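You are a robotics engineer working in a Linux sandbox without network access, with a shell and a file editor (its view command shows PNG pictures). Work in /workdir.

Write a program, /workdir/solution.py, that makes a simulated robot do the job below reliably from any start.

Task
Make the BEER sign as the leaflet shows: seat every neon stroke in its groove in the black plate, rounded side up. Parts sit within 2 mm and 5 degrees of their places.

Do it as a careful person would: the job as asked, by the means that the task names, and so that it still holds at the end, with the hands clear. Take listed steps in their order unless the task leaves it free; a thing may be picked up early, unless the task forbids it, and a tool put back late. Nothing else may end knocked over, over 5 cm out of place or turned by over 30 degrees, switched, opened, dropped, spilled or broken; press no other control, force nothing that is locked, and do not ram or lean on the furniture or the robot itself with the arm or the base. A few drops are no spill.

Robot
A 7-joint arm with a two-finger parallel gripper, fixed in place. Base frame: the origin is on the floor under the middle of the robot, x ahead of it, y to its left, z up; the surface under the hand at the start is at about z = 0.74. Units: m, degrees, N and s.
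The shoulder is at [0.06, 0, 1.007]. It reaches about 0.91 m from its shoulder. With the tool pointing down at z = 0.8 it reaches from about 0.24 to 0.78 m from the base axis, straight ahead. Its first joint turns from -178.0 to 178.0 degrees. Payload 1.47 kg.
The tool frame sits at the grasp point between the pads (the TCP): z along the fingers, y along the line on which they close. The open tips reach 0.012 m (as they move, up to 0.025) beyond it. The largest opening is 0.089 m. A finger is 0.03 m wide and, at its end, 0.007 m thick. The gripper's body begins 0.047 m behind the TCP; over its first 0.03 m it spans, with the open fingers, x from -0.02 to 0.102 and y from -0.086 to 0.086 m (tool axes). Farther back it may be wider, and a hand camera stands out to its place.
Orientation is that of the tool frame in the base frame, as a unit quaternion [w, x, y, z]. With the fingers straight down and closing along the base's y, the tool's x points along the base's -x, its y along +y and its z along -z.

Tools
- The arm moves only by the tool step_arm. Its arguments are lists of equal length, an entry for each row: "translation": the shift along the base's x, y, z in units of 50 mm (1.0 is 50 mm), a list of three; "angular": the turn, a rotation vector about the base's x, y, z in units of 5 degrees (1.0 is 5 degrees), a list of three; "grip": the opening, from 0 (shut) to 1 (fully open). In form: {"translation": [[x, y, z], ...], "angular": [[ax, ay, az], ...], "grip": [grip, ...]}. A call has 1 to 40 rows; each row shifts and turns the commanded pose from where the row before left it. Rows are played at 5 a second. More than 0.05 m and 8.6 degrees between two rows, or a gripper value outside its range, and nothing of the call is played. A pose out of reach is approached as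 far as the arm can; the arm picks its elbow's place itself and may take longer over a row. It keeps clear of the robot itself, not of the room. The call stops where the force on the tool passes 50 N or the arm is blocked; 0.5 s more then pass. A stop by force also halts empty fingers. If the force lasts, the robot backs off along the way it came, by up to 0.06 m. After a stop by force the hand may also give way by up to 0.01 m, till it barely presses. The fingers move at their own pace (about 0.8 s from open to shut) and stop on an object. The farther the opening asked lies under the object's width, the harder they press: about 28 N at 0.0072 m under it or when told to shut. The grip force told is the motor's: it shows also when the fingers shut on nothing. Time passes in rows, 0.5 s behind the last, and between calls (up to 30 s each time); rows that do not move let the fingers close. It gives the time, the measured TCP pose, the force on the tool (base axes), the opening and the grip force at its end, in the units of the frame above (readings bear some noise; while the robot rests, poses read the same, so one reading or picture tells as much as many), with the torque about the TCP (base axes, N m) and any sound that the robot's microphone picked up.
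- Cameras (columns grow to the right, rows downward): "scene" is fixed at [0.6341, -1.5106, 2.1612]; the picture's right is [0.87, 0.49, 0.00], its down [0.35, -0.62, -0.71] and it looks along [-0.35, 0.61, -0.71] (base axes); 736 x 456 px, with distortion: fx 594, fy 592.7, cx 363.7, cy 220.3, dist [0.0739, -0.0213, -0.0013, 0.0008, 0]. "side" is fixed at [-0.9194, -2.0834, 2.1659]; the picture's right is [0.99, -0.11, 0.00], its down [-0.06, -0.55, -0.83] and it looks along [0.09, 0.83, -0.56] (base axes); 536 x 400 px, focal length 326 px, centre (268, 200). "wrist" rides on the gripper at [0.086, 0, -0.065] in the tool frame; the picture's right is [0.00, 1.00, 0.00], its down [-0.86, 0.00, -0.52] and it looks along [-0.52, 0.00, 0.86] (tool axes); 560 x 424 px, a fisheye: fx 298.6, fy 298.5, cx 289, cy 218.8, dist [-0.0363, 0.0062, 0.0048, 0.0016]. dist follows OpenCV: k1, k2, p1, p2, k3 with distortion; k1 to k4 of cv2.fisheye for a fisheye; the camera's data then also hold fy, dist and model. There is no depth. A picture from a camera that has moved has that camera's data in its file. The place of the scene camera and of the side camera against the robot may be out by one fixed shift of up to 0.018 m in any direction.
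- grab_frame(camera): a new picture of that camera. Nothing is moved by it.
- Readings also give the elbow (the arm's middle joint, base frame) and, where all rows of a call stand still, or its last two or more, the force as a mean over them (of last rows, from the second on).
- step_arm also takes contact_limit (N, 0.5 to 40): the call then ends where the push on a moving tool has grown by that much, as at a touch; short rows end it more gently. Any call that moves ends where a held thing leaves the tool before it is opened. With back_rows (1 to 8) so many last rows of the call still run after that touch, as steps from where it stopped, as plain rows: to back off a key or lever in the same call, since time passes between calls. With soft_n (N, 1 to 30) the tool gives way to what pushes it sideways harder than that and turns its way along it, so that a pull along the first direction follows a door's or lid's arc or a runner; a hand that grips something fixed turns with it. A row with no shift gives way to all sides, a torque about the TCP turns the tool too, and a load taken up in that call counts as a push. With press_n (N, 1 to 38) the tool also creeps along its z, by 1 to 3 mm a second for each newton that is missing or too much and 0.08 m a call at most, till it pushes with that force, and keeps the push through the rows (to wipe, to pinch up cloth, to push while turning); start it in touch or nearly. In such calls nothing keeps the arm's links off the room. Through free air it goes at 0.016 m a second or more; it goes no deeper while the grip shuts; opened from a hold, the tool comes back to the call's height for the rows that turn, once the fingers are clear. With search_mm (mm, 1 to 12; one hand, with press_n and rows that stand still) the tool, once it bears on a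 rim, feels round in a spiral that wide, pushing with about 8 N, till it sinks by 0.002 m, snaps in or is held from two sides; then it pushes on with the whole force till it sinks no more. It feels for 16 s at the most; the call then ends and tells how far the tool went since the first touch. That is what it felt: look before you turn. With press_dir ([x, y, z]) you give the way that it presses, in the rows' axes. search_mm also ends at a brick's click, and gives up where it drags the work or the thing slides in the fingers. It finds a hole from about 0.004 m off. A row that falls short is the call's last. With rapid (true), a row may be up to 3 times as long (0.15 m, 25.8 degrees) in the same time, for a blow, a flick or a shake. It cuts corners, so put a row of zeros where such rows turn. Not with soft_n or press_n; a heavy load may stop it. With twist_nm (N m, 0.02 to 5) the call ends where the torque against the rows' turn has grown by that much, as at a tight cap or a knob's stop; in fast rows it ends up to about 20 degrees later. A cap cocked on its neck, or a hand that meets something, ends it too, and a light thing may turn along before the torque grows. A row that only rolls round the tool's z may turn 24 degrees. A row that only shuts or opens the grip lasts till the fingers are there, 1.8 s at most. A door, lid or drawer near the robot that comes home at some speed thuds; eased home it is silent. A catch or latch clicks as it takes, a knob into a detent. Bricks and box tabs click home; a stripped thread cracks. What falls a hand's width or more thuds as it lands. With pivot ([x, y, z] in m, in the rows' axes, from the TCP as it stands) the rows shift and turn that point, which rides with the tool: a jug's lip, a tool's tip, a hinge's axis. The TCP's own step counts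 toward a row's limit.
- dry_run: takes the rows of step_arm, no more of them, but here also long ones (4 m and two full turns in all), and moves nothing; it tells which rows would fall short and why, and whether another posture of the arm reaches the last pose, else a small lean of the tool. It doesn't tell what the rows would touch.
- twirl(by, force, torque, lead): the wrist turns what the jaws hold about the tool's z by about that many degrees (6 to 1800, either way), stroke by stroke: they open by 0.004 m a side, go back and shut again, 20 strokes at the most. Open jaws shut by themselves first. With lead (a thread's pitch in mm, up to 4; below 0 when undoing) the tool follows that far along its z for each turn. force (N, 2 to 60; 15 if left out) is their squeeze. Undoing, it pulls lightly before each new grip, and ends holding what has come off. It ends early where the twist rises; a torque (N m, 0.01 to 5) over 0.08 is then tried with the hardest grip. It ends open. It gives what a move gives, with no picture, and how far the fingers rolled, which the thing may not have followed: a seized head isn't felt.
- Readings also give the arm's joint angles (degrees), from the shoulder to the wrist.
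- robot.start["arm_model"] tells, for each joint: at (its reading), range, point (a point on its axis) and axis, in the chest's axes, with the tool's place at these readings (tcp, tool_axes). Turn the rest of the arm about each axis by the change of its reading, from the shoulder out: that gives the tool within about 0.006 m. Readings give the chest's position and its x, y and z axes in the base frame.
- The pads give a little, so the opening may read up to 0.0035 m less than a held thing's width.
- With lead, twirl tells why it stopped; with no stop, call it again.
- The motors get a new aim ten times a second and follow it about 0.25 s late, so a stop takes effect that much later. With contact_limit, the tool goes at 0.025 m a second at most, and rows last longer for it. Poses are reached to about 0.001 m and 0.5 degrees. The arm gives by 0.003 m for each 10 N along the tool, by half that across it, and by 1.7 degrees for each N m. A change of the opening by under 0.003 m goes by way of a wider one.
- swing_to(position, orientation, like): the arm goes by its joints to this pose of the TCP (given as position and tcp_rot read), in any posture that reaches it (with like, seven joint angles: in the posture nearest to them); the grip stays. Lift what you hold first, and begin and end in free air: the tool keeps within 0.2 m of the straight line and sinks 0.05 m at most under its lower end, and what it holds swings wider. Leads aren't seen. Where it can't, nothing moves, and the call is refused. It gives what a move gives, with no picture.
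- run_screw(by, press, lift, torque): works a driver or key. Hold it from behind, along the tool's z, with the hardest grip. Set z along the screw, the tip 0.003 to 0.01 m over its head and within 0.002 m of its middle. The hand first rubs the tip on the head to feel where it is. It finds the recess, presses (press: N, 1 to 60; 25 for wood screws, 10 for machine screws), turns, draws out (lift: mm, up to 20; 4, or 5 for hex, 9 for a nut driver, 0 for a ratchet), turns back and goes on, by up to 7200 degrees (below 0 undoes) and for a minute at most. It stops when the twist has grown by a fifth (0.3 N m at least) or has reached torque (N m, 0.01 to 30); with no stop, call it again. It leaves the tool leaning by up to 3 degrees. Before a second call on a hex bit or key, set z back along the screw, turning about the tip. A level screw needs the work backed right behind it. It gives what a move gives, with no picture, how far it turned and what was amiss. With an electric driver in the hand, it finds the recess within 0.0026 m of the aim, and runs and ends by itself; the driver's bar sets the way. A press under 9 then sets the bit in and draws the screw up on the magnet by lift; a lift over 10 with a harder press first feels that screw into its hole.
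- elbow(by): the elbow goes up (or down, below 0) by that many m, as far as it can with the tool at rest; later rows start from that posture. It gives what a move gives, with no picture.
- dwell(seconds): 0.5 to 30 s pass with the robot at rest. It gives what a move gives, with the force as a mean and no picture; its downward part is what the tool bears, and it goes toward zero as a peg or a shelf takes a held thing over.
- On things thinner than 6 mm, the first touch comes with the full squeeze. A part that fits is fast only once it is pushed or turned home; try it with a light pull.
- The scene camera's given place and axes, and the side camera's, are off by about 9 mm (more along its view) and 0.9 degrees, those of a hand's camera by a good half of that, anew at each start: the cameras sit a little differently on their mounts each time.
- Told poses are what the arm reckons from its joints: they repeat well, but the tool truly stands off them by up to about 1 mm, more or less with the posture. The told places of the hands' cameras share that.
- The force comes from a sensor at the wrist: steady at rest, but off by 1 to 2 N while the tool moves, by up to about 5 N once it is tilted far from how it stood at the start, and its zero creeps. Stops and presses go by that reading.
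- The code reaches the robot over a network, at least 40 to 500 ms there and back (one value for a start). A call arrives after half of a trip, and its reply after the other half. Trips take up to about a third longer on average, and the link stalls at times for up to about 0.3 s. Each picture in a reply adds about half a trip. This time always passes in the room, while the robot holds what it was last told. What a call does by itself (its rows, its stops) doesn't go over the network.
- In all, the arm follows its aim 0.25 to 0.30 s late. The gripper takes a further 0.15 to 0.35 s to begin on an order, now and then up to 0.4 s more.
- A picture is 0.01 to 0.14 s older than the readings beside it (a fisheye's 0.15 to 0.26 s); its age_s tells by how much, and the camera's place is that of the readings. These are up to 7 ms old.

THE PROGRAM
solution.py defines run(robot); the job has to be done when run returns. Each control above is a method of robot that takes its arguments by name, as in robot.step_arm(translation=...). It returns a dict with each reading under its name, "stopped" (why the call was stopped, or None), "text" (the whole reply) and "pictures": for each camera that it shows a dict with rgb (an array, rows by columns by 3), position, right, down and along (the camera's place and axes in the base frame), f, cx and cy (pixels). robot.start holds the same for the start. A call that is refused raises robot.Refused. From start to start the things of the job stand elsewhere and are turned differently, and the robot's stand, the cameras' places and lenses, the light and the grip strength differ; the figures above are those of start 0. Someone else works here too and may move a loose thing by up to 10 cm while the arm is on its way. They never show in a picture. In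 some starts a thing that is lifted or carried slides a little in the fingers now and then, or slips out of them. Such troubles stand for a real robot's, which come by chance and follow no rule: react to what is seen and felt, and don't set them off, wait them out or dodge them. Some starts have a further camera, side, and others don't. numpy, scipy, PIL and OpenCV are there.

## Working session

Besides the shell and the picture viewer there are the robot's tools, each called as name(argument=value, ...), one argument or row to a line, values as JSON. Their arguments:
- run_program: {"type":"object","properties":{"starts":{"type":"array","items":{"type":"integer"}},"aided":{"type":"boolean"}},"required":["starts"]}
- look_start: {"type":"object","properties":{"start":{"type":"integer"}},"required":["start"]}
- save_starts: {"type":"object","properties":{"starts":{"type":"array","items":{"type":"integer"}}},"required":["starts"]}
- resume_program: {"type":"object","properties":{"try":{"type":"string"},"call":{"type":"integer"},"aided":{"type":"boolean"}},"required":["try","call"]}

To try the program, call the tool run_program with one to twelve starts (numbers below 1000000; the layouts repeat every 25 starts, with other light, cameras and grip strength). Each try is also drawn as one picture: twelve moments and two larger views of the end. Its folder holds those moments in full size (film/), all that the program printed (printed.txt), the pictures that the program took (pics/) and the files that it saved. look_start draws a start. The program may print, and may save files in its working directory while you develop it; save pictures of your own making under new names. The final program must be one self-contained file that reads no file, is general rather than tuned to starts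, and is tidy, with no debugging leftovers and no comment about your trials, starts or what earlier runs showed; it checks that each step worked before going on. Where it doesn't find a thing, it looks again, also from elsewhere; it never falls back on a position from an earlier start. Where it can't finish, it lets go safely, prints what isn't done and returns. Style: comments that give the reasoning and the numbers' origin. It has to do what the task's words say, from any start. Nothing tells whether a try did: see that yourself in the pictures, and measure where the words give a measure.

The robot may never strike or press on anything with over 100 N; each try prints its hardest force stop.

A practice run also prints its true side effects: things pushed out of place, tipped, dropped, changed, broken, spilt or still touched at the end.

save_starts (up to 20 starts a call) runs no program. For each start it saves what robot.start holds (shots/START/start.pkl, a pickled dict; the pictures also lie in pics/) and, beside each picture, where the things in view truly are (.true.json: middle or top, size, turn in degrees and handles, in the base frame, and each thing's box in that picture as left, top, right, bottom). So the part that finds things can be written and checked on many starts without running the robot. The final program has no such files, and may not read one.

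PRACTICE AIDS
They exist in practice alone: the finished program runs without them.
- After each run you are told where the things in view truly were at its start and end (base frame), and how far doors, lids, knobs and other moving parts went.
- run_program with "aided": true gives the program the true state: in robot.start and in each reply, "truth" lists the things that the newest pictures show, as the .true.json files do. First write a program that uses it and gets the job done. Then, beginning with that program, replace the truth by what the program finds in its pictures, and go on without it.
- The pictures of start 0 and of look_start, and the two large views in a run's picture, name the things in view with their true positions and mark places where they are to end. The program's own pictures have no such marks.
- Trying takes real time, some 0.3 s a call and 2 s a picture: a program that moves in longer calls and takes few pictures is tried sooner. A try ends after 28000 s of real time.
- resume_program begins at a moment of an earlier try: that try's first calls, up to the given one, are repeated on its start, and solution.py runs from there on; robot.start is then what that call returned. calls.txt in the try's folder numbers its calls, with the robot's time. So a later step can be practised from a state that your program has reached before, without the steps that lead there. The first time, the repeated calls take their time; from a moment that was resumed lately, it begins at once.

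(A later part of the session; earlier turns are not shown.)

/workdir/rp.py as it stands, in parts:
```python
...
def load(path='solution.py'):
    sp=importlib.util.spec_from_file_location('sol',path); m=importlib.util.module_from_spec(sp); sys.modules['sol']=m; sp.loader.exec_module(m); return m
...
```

```bash
cd /workdir && cat src/c_view.py
```

```text
# ---------------------------------------------------------------------------
# Seeing: the wrist camera, and fitting known outlines to its pictures
# ---------------------------------------------------------------------------

class Camera:
    """The wrist camera, with the corrections to its told place and lens."""

    def __init__(self, arm):
        self.arm = arm
        self.mount = np.eye(4)      # the true camera in the frame of the told one
        self.lens = np.zeros(4)     # added to f, cx, cy and 100 k1
        self.turns, self.shifts = [], []

    def look(self):
        return self.view(self.arm.robot.grab_frame(camera="wrist")["pictures"]["wrist"])

    def view(self, picture):
        """The picture with its place, in the frame of the arm's readings.

        The told camera has a digit more than the tool's reading, so both poses are taken from it,
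        less the steady turn and shift (1 to 2 in the base frame) that lie between the two.
        """
        told = pose(*1000 * np.array(picture["position"]))
        told[:3, :3] = Rotation.from_matrix(np.c_[picture["right"], picture["down"], picture["along"]]).as_matrix()
        self.turns.append(told[:3, :3].T @ self.arm.tool[:3, :3])
        turn = Rotation.from_matrix(np.array(self.turns)).mean().as_rotvec(degrees=True)
        tool = told @ pose(0, 0, 0, *turn) @ pose(*-NOMINAL_CAMERA)
        self.shifts.append(self.arm.tool[:3, 3] - tool[:3, 3])
        shift = pose(*np.median(self.shifts, axis=0))
        return View(self, picture, shift @ told, shift @ tool)


def box(xs, ys, zs):
    return np.array(list(product(xs, ys, zs)), float)


class View:
    """One picture of the wrist camera."""

    def __init__(self, camera, picture, told, tool):
        self.camera, self.picture = camera, picture
        self.told, self.tool, self.opening = told, tool, camera.arm.opening
        self.rgb = cv2.GaussianBlur(np.asarray(picture["rgb"], np.float32), (0, 0), 0.6)
        self.clear = self.unobstructed()

    @property
    def eye(self):
        return self.told @ self.camera.mount

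    def pixels(self, local, lens=None):
        """Points in the camera's frame as pixels, by OpenCV's fisheye model."""
        p = self.picture
        df, dx, dy, dk = self.camera.lens if lens is None else lens
        radius = np.hypot(local[..., 0], local[..., 1]) + 1e-9
        angle = np.arctan2(radius, local[..., 2])
        k, a2 = p["dist"], angle ** 2
        scale = angle * (1 + a2 * (k[0] + dk / 100 + a2 * (k[1] + a2 * (k[2] + a2 * k[3])))) / radius
        return np.stack([p["cx"] + dx + (p["f"] + df) * scale * local[..., 0],
                         p["cy"] + dy + (p["fy"] + df) * scale * local[..., 1]], -1)

    def project(self, points):
        return self.pixels(moved(inv(self.eye), points))

    def paint(self, mask, solids, value):
        """Fill the outline of each convex set of points."""
        for corners in np.rint(self.project(solids).clip(-3000, 3000)).astype(np.int32):
            cv2.fillConvexPoly(mask, cv2.convexHull(corners), value)

    def unobstructed(self):
        """The pixels inside the lens's circle that the hand does not cover."""
        rows, columns = self.rgb.shape[:2]
        mask = np.zeros((rows, columns), np.uint8)
        cv2.circle(mask, (int(self.picture["cx"]), int(self.picture["cy"])), 298, 1, -1)
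        cv2.rectangle(mask, (0, 0), (columns - 1, rows - 1), 0, 2)
        half, tip = self.opening / 2, tip_depth(self.opening)
        solids = [box((-38, 40), (-60, 60), (-62, -58))]
        for s in (-1, 1):
            # A finger: its tip, the thicker part from 19 above that, and the links.
            solids += [box((-16, 16), (s * (half - 0.5), s * (half + 9)), (tip, tip - 45)),
                       box((-16, 16), (s * half, s * (half + 14)), (tip - 18, tip - 45)),
                       np.r_[box((-18, 18), (s * half, s * (half + 22)), (tip - 39,)),
                             box((-18, 18), (s * 3, s * (half + 45)), (-60,))],
                       box((-12, 12), (s * 20, s * (half / 2 + 68)), (-32, -62))]
        self.paint(mask, moved(self.tool, np.array(solids)), 0)
        return mask

    def without(self, strokes):
        """The clear pixels, less those that these strokes cover."""
        mask = self.clear.copy()
        for stroke in strokes:
            self.paint(mask, stroke.pieces(), 0)
        return cv2.erode(mask, np.ones((5, 5), np.uint8))


def sample(image, pixels, how=cv2.INTER_LINEAR):
    pixels = pixels.astype(np.float32)
    return cv2.remap(image, pixels[..., 0], pixels[..., 1], how)


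def grid(frame, half_x, half_y, cell):
    """Points that cover a rectangle in the frame's x-y plane, rows along y."""
    x, y = np.meshgrid(np.arange(-half_x, half_x + 1e-6, cell), np.arange(-half_y, half_y + 1e-6, cell))
    return moved(frame, np.stack([x, y, 0 * x], -1))


def outline_edges(eye):
    """The plate's outline where no side wall shows: there the mat begins right behind it.

    Edges are (points, tangents, a direction across, sign of the signal's step that way).
    """
    use = RIM_IS_OUTLINE & (((eye - RIMS) * RIM_FACES).sum(1) < 0)
    return RIMS[use], np.cross(RIM_FACES[use], UP), RIM_FACES[use], np.ones(use.sum())


def plate_edges(eye):
    """The rims and the feet of the walls. Walls are darker than the top and the grooves' floors."""
    sight = eye - RIMS
    facing = (sight * RIM_FACES).sum(1)
    tangents = np.cross(RIM_FACES, UP)
    # A wall's width in pixels; the two edges of a thinner one than 1.5 run together,
    # and so do the two rims of a groove that is seen at a flat angle.
    band = 300 * WALL_SEEN * facing / norm(sight, axis=1) / norm(np.cross(sight, tangents), axis=1)
    steep = (RIM_IS_OUTLINE | (abs(facing) < 1.2 * eye[2])) & (norm(sight[:, :2], axis=1) < 2.2 * eye[2])
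    foot = steep & (band > 1.5) & ~RIM_IS_OUTLINE
    rim = foot | (steep & (band < 0.5))
    return (np.r_[RIMS[rim], RIMS[foot] - WALL_SEEN * UP], np.r_[tangents[rim], tangents[foot]],
            np.r_[RIM_FACES[rim], RIM_FACES[foot]], np.r_[-1.0 * foot[rim], np.ones(foot.sum())])


def stroke_edges(shape):
    """The edge model of a stroke: its two sides as seen from the eye, and its cut ends."""
    centre, along, left = shape.stations(2.0)
    rings = shape.skin(2.0)
    stations = np.arange(1, len(centre) - 1)

    def edges(eye):
        spot = np.c_[((eye - centre) * left).sum(1), np.full(len(centre), eye[2])][stations, None]
        to_rim, to_middle = PROFILE - spot, [0, HEIGHT / 2] - spot
        angle = np.arctan2(to_middle[..., 0] * to_rim[..., 1] - to_middle[..., 1] * to_rim[..., 0],
                           (to_middle * to_rim).sum(2))
        one, other = rings[stations, angle.argmin(1)], rings[stations, angle.argmax(1)]
        falls = -np.ones(len(stations))
        parts = [(one, along[stations], one - other, falls), (other, along[stations], other - one, falls)]
        for end, outward in ((0, -along[0]), (-1, along[-1])):
            ring, onward = rings[end], np.roll(rings[end], -1, 0)
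            points, tangents = (ring + onward) / 2, unit(onward - ring)
            sight = unit(eye - points)
            skin_shows = (sight * np.cross(tangents, along[end])).sum(1) > 0.1
            # A cut face is duller than the skin, but may be lighter or darker than what is behind it.
            use = (skin_shows | (sight @ outward > 0.25)) & (abs((sight * tangents).sum(1)) < 0.85)
            parts.append((points[use], tangents[use], np.tile(outward, (use.sum(), 1)), -1.0 * skin_shows[use]))
        parts = [np.concatenate(column) for column in zip(*parts)]
        if shape.straight:
            return parts
        rays = parts[0][:, None] + unit(eye - parts[0])[:, None] * np.arange(3, 40, 3)[:, None]
        free = ~shape.contains(rays).any(1)
        return [column[free] for column in parts]

    return edges


EDGES = {shape: stroke_edges(shape) for shape in SHAPES}
# The mix of red, green and blue in which things of each colour stand out.
SIGNALS = {"white": np.ones(3) / 3, "green": np.array([-1.0, 1, 0]),
           "blue": np.array([-1.0, 0, 1]), "orange": np.array([1.0, 0, -1])}


class Matches:
    """For each edge point of a model, the steepest step in the picture within reach pixels of it."""

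    def __init__(self, view, place, model, signal, mask, reach, least=4.0):
        local = inv(view.eye) @ place
        points, tangents, across, sign = model(inv(local)[:3, 3])
        at = view.pixels(moved(local, points))
        seen = sample(mask, at[None], cv2.INTER_NEAREST)[0] > 0 if len(at) else np.zeros(0, bool)
        self.view, self.points, self.sign, at = view, points[seen], sign[seen], at[seen]
        along = unit(view.pixels(moved(local, self.points + 0.1 * tangents[seen])) - at)
        self.normal = np.c_[-along[:, 1], along[:, 0]]
        side = view.pixels(moved(local, self.points + 0.1 * across[seen])) - at
        self.normal *= np.where((side * self.normal).sum(1) < 0, -1, 1)[:, None]
        self.found, self.weight = at, np.zeros(len(at))
        if not len(at):
            return
        offsets = np.arange(-reach - 1, reach + 1.01, 0.5)
        line = at[:, None] + self.normal[:, None] * offsets[:, None]
        rgb = np.mean([sample(view.rgb, line + k * along[:, None], cv2.INTER_CUBIC)
                       for k in (-1.5, -0.5, 0.5, 1.5)], axis=0)
        # In percent of the brightness there, so that shadows matter little.
        profile = 100 * (rgb @ SIGNALS[signal]) / (rgb.mean((1, 2))[:, None] + 25)
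        slope, offsets = profile[:, 2:] - profile[:, :-2], offsets[1:-1]
        slope = np.where(sign[seen, None] == 0, abs(slope), slope * sign[seen, None])
        slope *= sample(mask, line[:, 1:-1], cv2.INTER_NEAREST)
        best = slope.argmax(1)
        inside = best.clip(1, len(offsets) - 2)
        before, peak, after = (slope[np.arange(len(at)), inside + k] for k in (-1, 0, 1))
        shift = offsets[inside] + 0.25 * (before - after) / np.minimum(before - 2 * peak + after, -1e-6)
        good = (best == inside) & (peak > least)
        self.found = at + self.normal * np.where(good, shift, 0)[:, None]
        self.weight = np.where(good, np.minimum(peak / (2.5 * least), 1), 0)

    def misses(self, local, lens=None):
        return ((self.view.pixels(moved(local, self.points), lens) - self.found) * self.normal).sum(1)

    def agree(self, place, within=1.0):
        return (self.weight > 0) & (abs(self.misses(inv(self.view.eye) @ place)) < within)


def adjust(misses, x, spread, scale):
    """A robust Gauss-Newton step on x, which is expected within spread of zero."""
    base = misses(x)
    slopes = np.stack([(misses(x + d) - base) / 1e-3 for d in 1e-3 * np.eye(len(x))], 1)
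    prior, step = np.asarray(spread, float) ** -2, np.zeros(len(x))
    for _ in range(5):
        weight = 1 / (1 + ((base + slopes @ step) / scale) ** 2)
        step = -np.linalg.solve(slopes.T @ (slopes * weight[:, None]) + np.diag(prior),
                                slopes.T @ (weight * base) + prior * x)
    return x + step


class Fit:
    """The pose near guess at which a model's edges lie on those of one or more pictures.

    spread tells how far it may be shifted along and turned about the axes of pivot, a frame
    on the model. support is the share of the edge points in view that the pictures bear out;
    merit also counts how plainly and how closely they do.
    """

    def __init__(self, views, masks, guess, model, signal, spread, reaches, least=4.0, pivot=np.eye(4)):
        # A seventh unknown takes up that blur and shading make a thing look fatter or thinner.
        x, spread = np.zeros(7), np.r_[spread, 0.5]

        def place(v):
            return guess @ pivot @ pose(*v[:6]) @ inv(pivot)

        def misses(m, v):
            return m.misses(inv(m.view.eye) @ place(v)) + v[6] * m.sign

        for reach in reaches:
            found = [Matches(view, place(x), model, signal, mask, reach, least)
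                     for view, mask in zip(views, masks)]
            x = adjust(lambda v: np.concatenate([m.weight * misses(m, v) for m in found]),
                       x, spread, 0.3 * reach)
        self.pose, self.change = place(x), x
        self.points = np.concatenate([m.points for m in found])
        weight = np.concatenate([m.weight for m in found])
        miss = np.concatenate([misses(m, x) for m in found])
        self.agree = (weight > 0) & (abs(miss) < 1.2)
        self.support = self.agree.sum() / max(len(miss), 15)
        self.merit = (weight / (1 + (miss / 0.5) ** 2)).sum() / max(len(miss), 15)


def green_pixels(view):
    r, g, b = np.moveaxis(cv2.blur(view.rgb, (3, 3)) + 8, 2, 0)
    return ((g > 1.2 * r) & (g > 0.95 * b)).astype(np.float32)


def spot_plate(view, top):
    """A rough pose of the plate, as the hole that it makes in the green of the mat, or None."""
    cell = 5.0
    points = grid(pose(400, 100, top), 700, 900, cell)
    at = view.project(points)
    green = sample(green_pixels(view) * view.clear, at)
    best = (0.0, None)
    for turn in range(0, 180, 3):
        distance = plate_distance(grid(pose(rz=-turn), 200, 200, cell))
        pattern = ((distance > 0) & (distance < 20)) - 2.0 * (distance < -8)
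        score = cv2.filter2D(green, -1, pattern / (pattern > 0).sum(), borderType=cv2.BORDER_CONSTANT)
        if score.max() > best[0]:
            best = (score.max(), pose(*points.reshape(-1, 3)[score.argmax()], rz=turn))
    return best[1] if best[0] > 0.2 else None


def camera_over(point, height, way, lean):
    """The tool pose that puts the camera over a point; at a lean of 31 it looks straight down."""
    tool = pose(rz=way) @ pose(ry=-lean) @ FINGERS_DOWN
    tool[:3, 3] = point + height * UP - tool[:3, :3] @ NOMINAL_CAMERA
    return tool


def calibrate(camera, views, plate):
    """Fit the camera's mount and lens and the plate's pose to pictures from several sides."""
    # The mount is told to within some 5 mm and half a degree; the plate lies level.
    spread = np.r_[6, 6, 6, 1, 1, 1, 20, 20, 4, 0.1, 0.1, 5, 1, 1, 1, 0.2]

    def refine(x, plate, model, signal, reaches):
        for reach in reaches:
            camera.mount, camera.lens = pose(*x[:6]), x[12:]
            found = [Matches(v, plate @ pose(*x[6:12]), model, signal, v.without([]), reach) for v in views]
            x = adjust(lambda v: np.concatenate([
                m.weight * m.misses(inv(m.view.told @ pose(*v[:6])) @ plate @ pose(*v[6:12]), v[12:])
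                for m in found]), x, spread, 0.3 * reach)
        camera.mount, camera.lens = pose(*x[:6]), x[12:]
        return np.concatenate([m.agree(plate @ pose(*x[6:12])) for m in found]).mean(), x, plate

    _, x, _ = refine(np.zeros(16), plate, outline_edges, "green", (30, 20, 10, 5, 3))
    plate, x[6:12] = plate @ pose(*x[6:12]), 0
    # The outline is the same after half a turn; the letters are not.
    _, x, plate = max((refine(x, p, plate_edges, "white", (3,)) for p in (plate, plate @ HALF_TURN)),
                      key=lambda result: result[0])
    support, x, plate = refine(x, plate, plate_edges, "white", (2.5, 2, 1.5))
    return plate @ pose(*x[6:12]), support
```

```bash
cd /workdir && cat src/d_find.py src/dev.py; cat x_line.py; cat mkx.py; cat odd; cat lg
```

```text
# ---------------------------------------------------------------------------
# Finding the leaflet and the loose strokes
# ---------------------------------------------------------------------------

# The leaflet stands like a tent: half its width, how far back its ridge and its rear foot
# are, and its height.
LEAFLET_HALF, LEAFLET_RIDGE, LEAFLET_DEPTH, LEAFLET_HEIGHT = 212.0, 150.0, 180.0, 268.0
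REEL_RADIUS, REEL_HEIGHT = 78.0, 40.0
GOOD_MATCH = 0.45       # a stroke that stands free matches its patch in the map by 0.8 or more


def disc(diameter):
    return cv2.getStructuringElement(cv2.MORPH_ELLIPSE, (diameter, diameter))


def grown(mask, diameter):
    return cv2.dilate(mask.astype(np.uint8), disc(diameter)) > 0


def spot_leaflet(view, table):
    """How plainly a bright edge 420 long shows behind the plate, and the pose of its middle."""
    best = (0.0, None)
    for turn in np.arange(-20, 20.1, 0.5):
        points = grid(table @ pose(0, 270, 4, rz=turn), 400, 130, 2.0)
        at = view.project(points)
        bright = cv2.blur(100 * np.log(sample(view.rgb, at).mean(2) + 25), (3, 3))
        seen = cv2.erode(sample(view.clear, at, cv2.INTER_NEAREST), disc(9))
        step = np.clip(np.roll(bright, -2, 0) - np.roll(bright, 2, 0), -10, 40) * seen
        step[:3] = step[-3:] = 0
        score = cv2.blur(step, (211, 1), borderType=cv2.BORDER_CONSTANT)
        if score.max() > best[0]:
            best = (score.max(), pose(*points.reshape(-1, 3)[score.argmax()] - 4 * UP,
                                      rz=bearing(table[:3, 0]) + turn))
    return best


def table_distance(points):
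    """How far points (plate axes) lie beyond the sides or the front edge of the 1200 wide table."""
    return np.maximum(abs(points[..., 0]) - 600, -203 - points[..., 1])


def mat_distance(points):
    return np.maximum(abs(points[..., 0]) - 171, abs(points[..., 1]) - 154)


class TopView:
    """Pictures joined into one map of the table, sharp at the height of the strokes' round tops."""

    HALF = np.array([630, 340])

    def __init__(self, views, room):
        self.table, self.frame = room.table, room.table @ pose(0, 110, 12)
        self.points = grid(self.frame, *self.HALF, 1.0)
        self.local = moved(inv(room.table), self.points)
        self.off_plate = plate_distance(moved(inv(room.plate), self.points))
        self.bare = (np.minimum(mat_distance(self.local), self.off_plate) > 10) & (table_distance(self.local) < -12)
        # On the plate a stroke's top is some 8 higher, whether it is seated, stands or lies.
        self.points[..., 2] += np.clip(8 - self.off_plate / 2, 0, 8)
        cover, rgb = np.full(self.bare.shape, 1e-9), np.zeros(self.points.shape)
        for view in views:
            at, eye = view.project(self.points), view.eye[:3, 3]
            seen = sample(view.clear, at, cv2.INTER_NEAREST)
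            cv2.fillConvexPoly(seen, self.hidden_by(room.leaflet, eye), 0)
            # Steep sights count most, as they show little of the flanks; seams are faded.
            steep = (eye[2] - self.frame[2, 3]) / norm(self.points - eye, axis=2)
            fade = np.clip(cv2.distanceTransform(seen, cv2.DIST_L2, 3) - 2, 0, 30) / 30
            weight = fade * np.maximum(steep ** 6 - 0.02, 0)
            # Exposure and colour cast change from picture to picture; the table's grey does not.
            colours = sample(view.rgb, at)
            gain = 150 / np.median(np.r_[colours[self.bare & (weight > 0)], [[150] * 3]], axis=0)
            cover += weight
            rgb += gain * weight[..., None] * colours
        self.rgb = cv2.GaussianBlur((rgb / cover[..., None]).astype(np.float32), (0, 0), 0.8)
        # A stroke may jut out over the front edge.
        self.valid = ~grown((cover < 1e-4) | (table_distance(self.local + [0, 25, 0]) > 0), 5)
        self.reels = self.find_reels()
        for reel in self.reels:
            self.valid &= norm(self.points - reel, axis=2) > REEL_RADIUS + 15
        self.rises = self.contrasts()
        # Each patch is cut at half of its own height, which gives its true ends.
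        self.masks = {colour: (rise > 10) & (rise > 0.5 * cv2.dilate(rise, disc(21)))
                      for colour, rise in self.rises.items()}

    def hidden_by(self, leaflet, eye):
        """The outline of what the leaflet hides from this eye."""
        eye = moved(inv(self.frame), eye)
        share, sides = min(1.0, 0.9 * eye[2] / LEAFLET_HEIGHT), (-LEAFLET_HALF - 3, LEAFLET_HALF + 3)
        corners = moved(inv(self.frame) @ leaflet, np.r_[
            box(sides, (-2, LEAFLET_DEPTH), (0,)),
            box(sides, (share * LEAFLET_RIDGE, LEAFLET_DEPTH), (share * LEAFLET_HEIGHT,))])
        shade = eye[:2] + (corners[:, :2] - eye[:2]) * eye[2] / (eye[2] - corners[:, 2:])
        return cv2.convexHull((shade + self.HALF).astype(np.int32))

    def find_reels(self):
        """The middles of the reels of spare strip at the back, found by their dark hubs, 45 across."""
        bright = 100 * np.log(self.rgb.max(2) + 25)
        dark = cv2.morphologyEx(bright, cv2.MORPH_BLACKHAT, np.ones((71, 71), np.uint8)) > 35
        dark &= self.valid & (self.local[..., 1] > 240) & (table_distance(self.local) < 0)
        hubs = cv2.connectedComponentsWithStats(cv2.erode(dark.astype(np.uint8), disc(27), borderValue=0))[3][1:]
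        # A hub stands higher than the map's plane, so it shows some 20 too far back.
        return [moved(self.frame, [*(hub - self.HALF - [0, 20]), 0]) for hub in hubs]

    def contrasts(self):
        """For each colour, how far each cell stands out in it. Strokes reach 20 to 40."""
        r, g, b = np.moveaxis(100 * np.log(self.rgb + 25), 2, 0)
        bright, grey = (r + g + b) / 3, self.valid & (abs(r - b) < 22) & (abs(g - r) < 15)
        table = np.median(bright[self.bare & grey])
        for shadow in (25, 3):      # the table's own brightness, without what is darker by so much
            lit = np.float32(grey & self.bare & (bright > table - shadow))
            table = (cv2.blur(bright * lit, (81, 81)) + 0.01 * table) / (cv2.blur(lit, (81, 81)) + 0.01)
        # The ground is what is left when things under 27 wide are taken away.
        ground = cv2.morphologyEx(np.where(grown(~grey, 11), table, bright), cv2.MORPH_OPEN, disc(27))
        rises = {"white": (bright - np.maximum(ground, table - 8 * (self.off_plate > 0))) * grey}
        r, g, b = np.moveaxis(self.rgb, 2, 0)
        for colour, signal in (("blue", np.minimum(b - r, 5 * (b - g))), ("orange", r - b)):
            rises[colour] = cv2.morphologyEx(signal.clip(0) / 3.5, cv2.MORPH_TOPHAT, disc(27)) * self.valid
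        return rises

    def covered(self, strokes):
        """The cells over these strokes."""
        mask = np.zeros(self.valid.shape, np.uint8)
        for stroke in strokes:
            for piece in moved(inv(self.frame), stroke.pieces())[..., :2] + self.HALF:
                cv2.fillConvexPoly(mask, cv2.convexHull(np.rint(piece).astype(np.int32)), 1)
        return mask > 0

    def shows(self, stroke):
        """Whether a stroke is where it is thought to be, or lies under another there."""
        return grown(sum(self.masks.values()), 5)[self.covered([stroke])].mean() > 0.8

    def new_strokes(self, shapes, known):
        """Strokes of these shapes, stood on the table, for what the known ones leave unexplained.

        The likeliest come first, each with how well it matches its patch, from -1 to 1.
        """
        taken, found = grown(self.covered(known), 3), []
        for colour in {shape.colour for shape in shapes}:
            kinds = [shape for shape in SHAPES if shape in shapes and shape.colour == colour]
            fresh = cv2.morphologyEx((self.masks[colour] & ~taken).astype(np.uint8), cv2.MORPH_OPEN, disc(3))
            # A patch's middle counts a little more, which centres a stroke in a wide one.
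            gain = 1 + 0.02 * cv2.distanceTransform(fresh, cv2.DIST_L2, 3)
            # Patches up to 14 apart may be one stroke that lies across another.
            _, labels, stats, _ = cv2.connectedComponentsWithStats(cv2.dilate(fresh, disc(15)))
            for label, (x, y, width, height, _) in enumerate(stats[1:], 1):
                window = np.s_[max(y - 12, 0):y + height + 12, max(x - 12, 0):x + width + 12]
                corner = self.frame @ pose(*([window[1].start, window[0].start] - self.HALF), -12)
                own = (labels[window] == label) & (fresh[window] > 0)
                first = True
                while (own := own & ~taken[window]).sum() > (50 if first else 100):
                    worth = np.where(own, gain[window], np.where(taken[window], 0, -1))
                    _, match, stroke = max((lay_over(worth, shape) for shape in kinds), key=lambda f: f[0])
                    # A stroke that rests on another shows smeared, so each patch gets at least one guess.
                    if match < GOOD_MATCH and not first:
                        break
                    stroke.pose, first = corner @ stroke.pose, False
                    cells = self.covered([stroke])
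                    found.append(((1 + match) * np.percentile(self.rises[colour][cells], 75), match, stroke))
                    taken |= grown(cells, 7)
        dbg('found', [(s.shape.name, round(float(q)), round(float(m), 2)) for q, m, s in found if q < 50 or len(found) < 6])
        return [f[1:] for f in sorted(found, key=lambda f: -f[0]) if f[0] > 12]     # a smeared stroke has 18


def lay_over(worth, shape):
    """The stroke that covers the greatest sum of a map's cells, as (that sum, their mean, the stroke)."""
    centre, _, left = shape.stations(3.0)
    outline = np.r_[centre + 2.3 * left, (centre - 2.3 * left)[::-1]] - shape.middle     # less its dim edges
    best = (-np.inf, None)
    for turn in np.arange(0, 180 if shape.straight else 360, min(4.0, 300 / shape.length)):
        corners = moved(pose(rz=turn), outline)[:, :2]
        half = np.ceil(abs(corners).max(0)).astype(int)
        pattern = np.zeros(2 * half[::-1] + 1, np.float32)
        cv2.fillPoly(pattern, [np.rint(16 * (corners + half)).astype(np.int32)], 1.0, shift=4)
        # Beyond the map each cell counts -1.
        mean = cv2.filter2D(np.float32(worth + 1), -1, pattern / pattern.sum(), borderType=cv2.BORDER_CONSTANT) - 1
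        _, peak, _, at = cv2.minMaxLoc(mean)
        if peak > best[0]:
            best = (peak, Stroke(shape, pose(*at, rz=turn) @ pose(*-shape.middle)))
    return best[0] * shape.length, *best


def end_support(shape, fit):
    """The share of borne-out points at the worse of the cut ends in view; 0 if none is in view."""
    index = shape.tree.query(fit.points[:, :2])[1]
    ends = [fit.agree[index == end] for end in (0, len(shape.line) - 1)]
    return min((end.mean() for end in ends if len(end) >= 5), default=0.0)


def fit_plate(view, guesses, strokes):
    """The best fit of the plate: where it was, else level and up to 8 from one of these poses.

    A true fit has a support of 0.6 to 1, a false one of 0.1 to 0.4.
    """
    def fit_from(guess, spread):
        return Fit([view], [mask], guess, plate_edges, "white", spread, (5, 3, 2))

    mask = view.without(strokes)
    best = fit_from(guesses[0], (1, 1, 0.3, 0.05, 0.05, 0.1))      # by this much the arm's readings err
    if best.support > 0.7:
        return best
    other = max((fit_from(guess @ pose(*shift), (2, 2, 0.3, 0.1, 0.1, 0.7))
                 for guess in guesses for shift in box((0, 4, -4), (0, 4, -4), (0,))), key=lambda fit: fit.support)
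    return other if other.support > best.support + 0.15 else best


def squared(shape, place):
    """A straight stroke's pose, rolled about its middle to stand or, from 25 degrees on, to lie."""
    if not shape.straight:
        return place
    along, top = place[:3, 0], place[:3, 2]
    side = unit(np.cross(UP, along))
    frame = pose(*moved(place, HEIGHT / 2 * UP))
    frame[:3, :3] = np.c_[along, side, np.cross(along, side)]
    if top @ frame[:3, 2] > np.cos(np.radians(25)):
        return frame @ pose(z=-HEIGHT / 2)
    return frame @ pose(z=-WIDTH / 2, rz=180 * (top @ side > 0)) @ LYING


def shading(views, stroke):
    """How far a lying stroke's flank near the foot differs from the rest: by 1.5 %, or 4 if that is the round side."""
    heights, lengths = np.arange(2, 11.6, 0.5), np.linspace(-0.4, 0.4, 20) * stroke.shape.length
    points = moved(stroke.pose, box(lengths, (WIDTH / 2,), heights)).reshape(len(lengths), -1, 3)
    flat, misses = heights >= 4.5, []
    for view in views:
        bright = 100 * np.log(sample(view.rgb, view.project(points)).mean((0, 2)) + 25)
        misses.append(bright - np.polyval(np.polyfit(heights[flat], bright[flat], 1), heights))
    return np.abs(misses)[:, heights < 4].mean()


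def fit_stroke(views, stroke, room):
    """The stroke near this one, however it has come to rest, from pictures of several sides; or None."""
    shape, gap, fits = stroke.shape, room.others(stroke), []
    ground = pose(*stroke.middle[:2], room.table[2, 3], rz=bearing(stroke.pose[:3, 0]))
    postures = [pose(*-shape.middle)] + shape.straight * [LYING, HALF_TURN @ LYING]
    masks = [view.clear for view in views]
    # Guesses ever farther from the map's, at any height and tilt that a stroke underneath can give.
    tilt = 1.5 * np.degrees(np.arctan(HEIGHT / norm(np.ptp(shape.line, axis=0))))
    tumbles = np.random.default_rng(0).uniform(-1, 1, (200 // len(postures), 6))
    tumbles[:, [0, 1, 3, 4, 5]] *= np.linspace(0, 1, len(tumbles))[:, None] ** 0.5 * [14, 14, 25, tilt, tilt]
    tumbles[:, 2] = 12 + 14 * tumbles[:, 2]

    def fit_from(shift, posture, free):
        fit = Fit(views, masks, ground @ pose(*shift) @ posture, EDGES[shape], shape.colour,
                  (5, 5, 5 * free, 10 * free, 10 * free, 8), (10, 7, 4, 3, 2), 2.0, inv(posture))
        return fit, Stroke(shape, fit.pose).core

    # Flat on the table, the mat or the plate. That needs three unknowns fewer, which is worth a little.
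    for shift, posture in product(box((0,), (0, 8, -8), (0, 2, PLATE_TOP)), postures):
        fit, core = fit_from(shift, posture, 0.001)
        if abs(room.headroom(core) - WIDTH / 2) < 0.5 and gap(core) > 0:
            fit.merit += 0.05
            fits.append(fit)
    # Tilted, if something can hold it so. A true fit has a merit of 0.6 to 0.8.
    for count, (shift, posture) in enumerate(product(tumbles, postures)):
        fit, core = fit_from(shift, posture, 1.0)
        if room.headroom(core) > -3 and gap(core) > 0 and (gap(core) < 8 or room.on_plate(core)):
            fits.append(fit)
        if count > 30 and any(fit.merit > 0.6 for fit in fits):
            break
    best = max(fits, key=lambda fit: fit.merit, default=None)
    dbg('inspect', shape.name, sorted({(round(f.merit, 2).item(), round(np.degrees(np.arcsin((inv(ground) @ f.pose)[1, 2])) / 10) * 10) for f in fits})[::-1][:6])
    if best is None or best.support < 0.45:
        return None
    found = {fit: Stroke(shape, squared(shape, fit.pose)) for fit in fits if fit.merit > best.merit - 0.2}
    if found[best].lying:       # its outline is nearly the same on either side
        best = max((fit for fit in found if found[fit].lying),
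                   key=lambda fit: fit.merit - 0.07 * shading(views, found[fit]))
    note('fit3', (shape.name, best.pose))
    found = found[best]
    found.inspected = True
    found.support = Fit(views, masks, found.pose, EDGES[shape], shape.colour, [0.1] * 6, (2,), 2.0).support
    dbg('  at', found.middle, 'lying' * int(found.lying), 'axis', found.pose[:3, 0], best.support, found.support, truth(found))
    return found


# ---- development recorder ----
import pickle as _pk, traceback as _tb
_run = run
class _Rec:
    def __init__(s, r):
        s.r = r; s.Refused = r.Refused; s.start = r.start; s.log = [('start', {}, s.slim(r.start))]
    def slim(s, x):
        x = dict(x); x['pictures'] = {c: {**p, 'rgb': cv2.imencode('.png', p['rgb'])[1]} for c, p in x.get('pictures', {}).items() if c == 'wrist'}
        return x
    def __getattr__(s, n):
        def f(**k):
            try: x = getattr(s.r, n)(**k)
            except s.Refused as e:
                s.log.append((n, k, str(e))); print('REFUSED', n, e); raise
            s.log.append((n, k, s.slim(x)))
            extra = [l for l in x['text'].split('\n') if l.split(':')[0] not in ('t','position','tcp_rot','ft_force','mean force','wrist_torque','grip_width','grasp_force','joint angles','elbow',"joints allow a turn about the tool's z of",'chest position','chest axes','taken') and 'changed by as much as was asked' not in l]
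            if extra: print('   [%d]' % (len(s.log) - 1), ' | '.join(extra))
            return x
        return f
def run(robot):
    global _R
    _R = r = _Rec(robot)
    np.set_printoptions(precision=2, suppress=True, linewidth=200)
    try: _run(r)
    except Exception: print('[9999] !! CRASH', _tb.format_exc().replace('\n', '\n[9999] !! '))
    finally:
        _pk.dump(r.log, open('rec.pkl', 'wb')); _pk.dump(_N, open('notes.pkl', 'wb')); print('\n' * 2500)
def dbg(*a):
    print('[%d]' % (len(_R.log) - 1), *[round(float(x), 2) if isinstance(x, (float, np.floating)) else x for x in a])
def six(T): return np.r_[T[:3, 3], rotvec(T)]
_N = []
def note(k, v): _N.append((len(_R.log) - 1, k, _pk.loads(_pk.dumps(v))))
def keep(job):
    r = job.room; f = lambda s: (s.shape.name, s.pose, s.support)
    note('state', (r.plate, r.table, r.leaflet, r.reels, [f(s) for s in r.loose], {g.name: f(s) for g, s in r.seated.items()},
                   job.camera.mount, job.camera.lens, job.camera.turns[:20], job.camera.shifts[:20]))
def restore(job, st):
    def f(x):
        s = Stroke([h for h in SHAPES if h.name == x[0]][0], x[1]); s.support = x[2]; s.inspected = x[2] < 1; return s
    r = job.room = Room(st[0]); r.table, r.leaflet, r.reels = st[1:4]; r.loose = [f(x) for x in st[4]]
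    r.seated = {g: f(st[5][g.name]) for g in GROOVES if g.name in st[5]}
    c = job.camera; c.mount, c.lens, c.turns, c.shifts = st[6:]; job.surveys = 1
    note('cal', (r.plate, c.mount, c.lens, None))
def truth(stroke):
    for l in _R.log[::-1]:
        if l[0] == 'grab_frame':
            t = [t for t in l[2].get('truth', []) if stroke.shape.name in t['name']]
            t = min(t, key=lambda t: norm(1000 * np.array(t['centre']) - stroke.middle), default=None)
            return t and ('true', t['centre'], t['yaw'], t['tilt'])

def _work(self):
    self.find_plate(); room, arm = self.room, self.arm
    for g in GROOVES[:14]:
        if g not in (GROOVES[4], GROOVES[5], GROOVES[9]): room.seated[g] = Stroke(g.shape, room.plate @ g.seat)
    for groove in (GROOVES[4], GROOVES[5], GROOVES[9], GROOVES[14], GROOVES[15]):
        stroke, grasp, seat = room.next_move(groove); room.forget(stroke)
        if stroke.shape is BOW: self.pick(stroke, grasp); stroke = self.set_aside(stroke, groove)
        self.find_again(self.tip_over(stroke))
        if stroke.shape is BAR: room.loose[-1].pose = room.loose[-1].pose @ inv(LYING) @ HALF_TURN @ LYING
        for _ in range(5):
            if groove not in room.seated: self.fill(groove)
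Job.work = _work
"""mkx.py RUN CALL [tail]: a build that goes on from a moment of an earlier try"""
import sys,pickle,subprocess,base64
st=[n for n in pickle.load(open(f'runs/{sys.argv[1]}/notes.pkl','rb')) if n[1]=='state' and n[0]<=int(sys.argv[2])][-1]
print('state at call',st[0])
open('/tmp/x.py','w').write(f'''
import base64 as _b64
Job.find_plate = lambda self: restore(self, _pk.loads(_b64.b64decode({base64.b64encode(pickle.dumps(st[2]))!r})))
'''+(open(sys.argv[3]).read() if len(sys.argv)>3 else ''))
subprocess.run(['./mk.sh','/tmp/x.py'])
#!/bin/bash
# only the lines of a log that tell of trouble
./lg $1 | awk '/SETBACK|NOT|survey|wiggle|REFUSED|left the tool|thud|cal |not done|Not done|!!/ {print; next} /press/ { s=$0; sub(/.*press \[/,"",s); sub(/\].*/,"",s); n=split(s,a," "); for(i=1;i<=n;i++) if (a[i]>0.7||a[i]<-1.2) {print; next} }' | cut -c1-200
#!/bin/bash
# lg run from to
grep -v '^$' runs/$1/printed.txt | sed 's/  */ /g; s/\[ /[/g; s/ \]/]/g; s/\. / /g; s/\.\]/]/g; s/-0 /0 /g' | awk -F'[][]' -v a=${2:-0} -v b=${3:-99999} '$2+0>=a && $2+0<=b'
```

```bash
cd /workdir && ./lg 029_start12 | cut -c1-220 | head -70; ls runs/029_start12 | head -20
```

```text
[2] look [0.28 -0.51 -0.33 0.09] 0.83 0.89
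[5] grip 42.8 43.0 [-0.03 0.14 -0.14 0.05 -0.01 0.02]
[7] aside [272.39 104 8]
[12] look [0.22 0.31 -0.12 0.16] 0.77 1.0
[15] grip 42.8 43.0 [-0.07 -0.2 -0.44 0.13 0.08 0.05]
[24] nudge [-0.21 -1.09]
[31] inspect bow [(0.42, 0)]
[31] at [613.71 252.46 748.08] axis [0.61 -0.79 -0] 0.74 0.79 ('true', [0.613, 0.253, 0.748], -52.0, 180)
[31] upper bow of the B takes bow at [285 102 8] cost 0.0 lean [0 0] w 43.0
[33] look [-0.31 -0.04 0.44 -0.08] 0.79 0.44
[36] grip 43.1 43.0 [0 0.37 0.11 -0.15 -0.31 -0.13]
[38] aside [272.39 104 8]
[48] feel bow -0.39 -3.5 8.0
[52] look [0.62 -0.11 -0.58 -0.03] 0.83 0.78
[55] grip 42.8 43.0 [0.17 -0.61 -0.11 0.02 0.23 -0.32]
[64] nudge [-0.32 0.42]
[71] inspect bow [(0.61, 0)]
[71] at [613.85 253 748.08] axis [0.61 -0.79 0] 0.71 0.7 ('true', [0.613, 0.254, 0.748], -52.0, 0)
[71] upper bow of the B takes bow at [285 103 8] cost 0.0 lean [0 -0] w 43.0
[73] look [0.02 0.08 0.36 0.16] 0.83 1.0
[76] grip 43.1 43.0 [-0.08 -0.58 -0.39 0.26 0 -0.11]
[78] aside [272.39 104 8]
[86] feel bow -0.39 -2.9 6.1
[88] upper bow of the B takes bow at [272 104 8] cost 0.0 lean [0 0] w 43.0
[90] look [0.41 -0.15 -0.04 -0.03] 0.68 0.86
[93] grip 42.8 43.0 [-0.28 -0.53 -0.65 -0.2 -0.15 -0.05]
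[96] hand [0.4 -0.14 -0.02 0.35] 0.66 0.5 plate 0.92
[100] rest 0.41 3.1 [0.46 0.04 -0.06] 0.87 0.53 plate [-0.38 -0.07 0.19 -0.02] 0.91
[106] push [-0.3 0.2 0.2] 3.5 [0 -2 3]
[107] wiggle [0 0.1 0.1] 0.9 [0 0 -0]
[108] home [-0.2 0 -0] -0.2 [-1 -3 6]
[114] press [-0.07]
[117] press [0.02]
[119] look [0.26 0.51 2.92 0.22] 0.86 1.0
[122] grip 8.0 8.0 [0 0.35 0.72 -0.23 0.15 -0.1]
[124] aside [-247.61 56 8]
[129] look [-1.37 0.32 0.11 0.28] 0.7 1.0
[132] grip 42.8 43.0 [0.12 0.47 0.02 0.2 -0.07 0.13]
[141] nudge [1.06 0.28]
[148] inspect bow [(0.51, 0)]
[148] at [191.54 599.24 748.08] axis [-0.97 0.23 -0] 0.74 0.82 ('true', [0.193, 0.599, 0.748], 167.0, 180)
[148] lower bow of the B takes bow at [-258 49 8] cost 1.0 lean [5 21] w 8.0
[150] look [0.06 0.12 0.16 0.06] 0.86 1.0
[153] grip 8.0 8.0 [-0.39 -0.32 -0.07 -0.28 0.2 0.02]
[155] aside [-247.61 56 8]
[164] feel bow -0.09 -3.5 8.0
[168] look [-1.48 0.45 -0.19 -0.08] 0.65 1.0
[171] grip 42.8 43.0 [0.09 -0.07 0.25 -0.33 0.15 -0.23]
[180] nudge [-1.18 0.84]
[187] inspect bow [(0.6, 0)]
[187] at [197.19 607.76 748.08] axis [-0.53 0.85 -0] 0.72 0.72 ('true', [0.198, 0.607, 0.748], 122.0, 0)
[187] lower bow of the B takes bow at [-260 59 8] cost 1.0 lean [19 12] w 8.0
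[189] look [0.16 -0.04 -0.07 0.11] 0.87 1.0
[192] grip 8.0 8.0 [0.6 0.21 -0.43 0.19 0.09 -0.17]
[194] aside [-247.61 56 8]
[202] feel bow -0.09 -3.4 9.7
[206] look [-1.53 0.1 0.43 0.22] 0.7 1.0
[209] grip 42.8 43.0 [-0.33 0.26 0.96 0.06 -0.07 -0.07]
[218] nudge [0.45 0.93]
[225] inspect bow [(0.45, 0)]
[225] at [191.62 599.04 748.08] axis [-0.97 0.23 -0] 0.72 0.78 ('true', [0.193, 0.599, 0.748], 167.0, 180)
[225] lower bow of the B takes bow at [-258 49 8] cost 1.0 lean [5 21] w 8.0
[227] look [0.02 0.29 0.24 0.01] 0.85 1.0
[230] grip 8.0 8.0 [0.04 0.2 0 -0.18 0.07 0.08]
[232] aside [-247.61 32 8]
[240] feel bow -0.08 -3.2 8.0
[244] look [-0.95 0.26 -0.09 -0.01] 0.66 1.0
[247] grip 42.8 43.0 [0.13 0.36 -0.08 -0.04 -0.23 0.03]
[256] nudge [0.68 0.53]
[263] inspect bow [(0.61, 0)]
calls.txt
film
film.png
notes.pkl
pics
printed.txt
rec.pkl
solution.py
```

```bash
cd /workdir && python3 -c "
import pickle
L=pickle.load(open('runs/029_start12/rec.pkl','rb'))
for i in [47,48,85,86,163,164,199,200,201,202,203,239,240]:
    n,k,r=L[i]; print(i,n,k.get('grip',[0])[-1]*88.7,len(k.get('grip',[])),r['t'],r['grip_width'],r['grasp_force'],r['ft_force'],r['position'])
"; ./lg 029_start12 263 9999| cut -c1-220 | head -50
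```

```text
47 step_arm 18.0 4 204.4 0.0181 0.1 [-0.1, 0.1, -0.1] [0.6311, 0.259, 0.7768]
48 step_arm 5.5 1 205.9 0.008 4.3 [-0.1, 0.4, -0.1] [0.6312, 0.259, 0.7766]
85 step_arm 18.0 5 301.2 0.0181 0.1 [-0.1, 0.3, 0.3] [0.6311, 0.2595, 0.7769]
86 step_arm 5.5 1 302.7 0.0061 0.0 [0.1, 0.1, 0.6] [0.6311, 0.2595, 0.7772]
163 step_arm 18.0 4 486.1 0.0181 0.1 [-0.3, -0.2, 0.0] [0.1791, 0.6028, 0.7763]
164 step_arm 5.5 1 487.8 0.008 4.4 [0.0, 0.1, -0.1] [0.1802, 0.6029, 0.7765]
199 step_arm 0.0 13 587.3 0.0 17.8 [-0.2, -0.5, 0.7] [0.1827, 0.5839, 0.78]
200 step_arm 18.0 4 589.0 0.0181 0.1 [-0.1, -0.3, 0.0] [0.182, 0.5833, 0.7838]
201 step_arm 18.0 5 590.8 0.0181 0.1 [-0.2, -0.4, 0.7] [0.1823, 0.5834, 0.7763]
202 step_arm 5.5 1 593.2 0.0097 1.4 [-0.2, -0.3, 0.1] [0.1814, 0.5837, 0.7766]
203 step_arm 18.0 1 594.7 0.0181 0.1 [-0.3, 0.0, 0.3] [0.1815, 0.5838, 0.7769]
239 step_arm 18.0 5 683.1 0.0181 0.0 [-0.1, 0.2, 0.7] [0.1872, 0.6048, 0.7765]
240 step_arm 5.5 1 684.6 0.008 4.3 [0.1, -0.1, 0.4] [0.1872, 0.605, 0.7768]
[263] inspect bow [(0.61, 0)]
[263] at [196.01 588.49 748.08] axis [0.68 0.74 0] 0.73 0.74 ('true', [0.195, 0.588, 0.748], 47.0, 0)
[263] lower bow of the B takes bow at [-248 45 8] cost 1.0 lean [16 -15] w 8.0
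[265] look [-0.06 0 0.28 0.43] 0.86 1.0
[268] grip 8.0 8.0 [0.35 0.35 -0.1 -0.06 0.14 -0.08]
[270] aside [-247.61 32 8]
[278] feel bow -0.28 -2.0 4.7
[280] lower bow of the B takes bow at [-248 32 8] cost 1.0 lean [-5 -21] w 8.0
[282] look [0.35 0.68 0.29 0.32] 0.85 1.0
[285] grip 8.0 8.0 [-0.2 -0.5 0.04 0.04 0.26 -0.02]
[288] hand [-0.11 0.13 0.04 0.17] 0.78 0.67 plate 0.94
[292] rest -0.16 2.5 [0.03 0.08 -0.1] 0.81 1.0 plate [0.02 -0.35 -0.03 -0.01] 0.95
[295] push [-0.1 0.2 0.2] 2.0 [0 0 0]
[296] home [-0.1 0.5 0.5] -0.0 [-1 -3 8]
[302] press [0.05]
[305] press [-0.17]
[308] nudge [-0.56 -1.27]
[315] inspect bar [(0.62, -90), (0.45, 90), (0.33, 0), (0.22, 90), (0.14, 0), (0.12, -80)]
[315] at [402.87 110.4 744.07] lying axis [0.67 0.74 -0] 0.74 0.74 ('true', [0.403, 0.11, 0.744], 48.0, 90)
[9999] !! CRASH Traceback (most recent call last):
[9999] !! File "solution.py", line 1843, in run
[9999] !! try: _run(r)
[9999] !! ~~~~^^^
[9999] !! File "solution.py", line 1795, in run
[9999] !! job.work()
[9999] !! ~~~~~~~~^^
[9999] !! File "solution.py", line 1816, in _work
[9999] !! if groove not in room.seated: self.fill(groove)
[9999] !! ~~~~~~~~~^^^^^^^^
[9999] !! File "solution.py", line 1731, in fill
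[9999] !! stroke, grasp, seat = room.next_move(groove)
[9999] !! ~~~~~~~~~~~~~~^^^^^^^^
[9999] !! File "solution.py", line 1239, in next_move
[9999] !! plans = {stroke: found for stroke in strokes if (found := plan(stroke))}
[9999] !! ~~~~^^^^^^^^
[9999] !! File "solution.py", line 1233, in plan
[9999] !! return self.best_grasp(stroke, self.groove_for(stroke, groove), self.others(stroke))
[9999] !! ~~~~~~~~~~~~~~~^^^^^^^^^^^^^^^^^^^^^^^^^^^^^^^^^^^^^^^^^^^^^^^^^^^^^^^^^^^^^^
[9999] !! File "solution.py", line 1160, in best_grasp
[9999] !! for grasp in grasps(stroke.shape, stroke.lying):
[9999] !! ~~~~~~^^^^^^^^^^^^^^^^^^^^^^^^^^^^
[9999] !! File "solution.py", line 1038, in grasps
[9999] !! ways += seats * [Grasp(site, width, cost, True, tips=2.0 if lying else TIP_HEIGHT)]
[9999] !! ~~~~~~^~~~~~~~~~~~~~~~~~~~~~~~~~~~~~~~~~~~~~~~~~~~~~~~~~~~~~~~~~~~~~~~~~~~~
[9999] !! TypeError: can't multiply sequence by non-int of type 'numpy.bool'
[9999] !! 
```

```bash
cd /workdir && cat > t26.py <<'E'
import pickle,glob
n=0
for f in sorted(glob.glob('runs/0[12]*/rec.pkl')):
    L=pickle.load(open(f,'rb'))
    S=[(i,l) for i,l in enumerate(L) if l[0]=='step_arm' and not isinstance(l[2],str)]
    for (i0,a),(i,b),(i2,c) in zip(S,S[1:],S[2:]):
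        ga,gb,gc=[x[1]['grip'][-1]*88.7 for x in (a,b,c)]
        if abs(ga-gb)>0.1:
            n+=len(b[1]['grip'])==1
            if abs(gb-gc)<0.01 and abs(b[2]['grip_width']-c[2]['grip_width'])>0.0005 and len(b[1]['grip'])==1:
                print(f[5:18],i,len(b[1]['grip']),round(ga,1),round(gb,1),round(b[2]['t']-a[2]['t'],1),b[2]['grip_width'],b[2]['grasp_force'],'->',c[2]['grip_width'],c[2]['grasp_force'])
print(n)
E
python3 t26.py | tail -50
```

```text
010_start1/re 93 1 0.0 13.0 1.8 0.0132 0.1 -> 0.0127 0.2
010_start1/re 300 1 0.0 13.0 1.5 0.0132 0.0 -> 0.0127 0.1
010_start1/re 322 1 0.0 13.0 1.6 0.0132 0.3 -> 0.0127 0.1
010_start1/re 345 1 0.0 13.0 1.4 0.0132 0.1 -> 0.0127 0.0
010_start1/re 371 1 0.0 13.0 1.5 0.0132 1.5 -> 0.0127 0.0
010_start1/re 396 1 0.0 13.0 1.6 0.0132 0.2 -> 0.0127 0.1
010_start1/re 449 1 0.0 13.0 1.9 0.0127 0.1 -> 0.0132 0.0
011_start31/r 193 1 19.7 0.0 1.2 0.0112 26.0 -> 0.0 19.6
019_start11/r 1255 1 17.0 21.7 1.0 0.0223 0.0 -> 0.0216 0.1
019_start11/r 2408 1 47.5 22.5 1.4 0.0237 2.1 -> 0.0223 0.0
024_start13/r 1183 1 25.0 0.0 1.7 0.0092 27.6 -> 0.0087 28.1
024_start13/r 1449 1 21.0 0.0 1.4 0.0067 27.9 -> 0.0 22.4
1270
```

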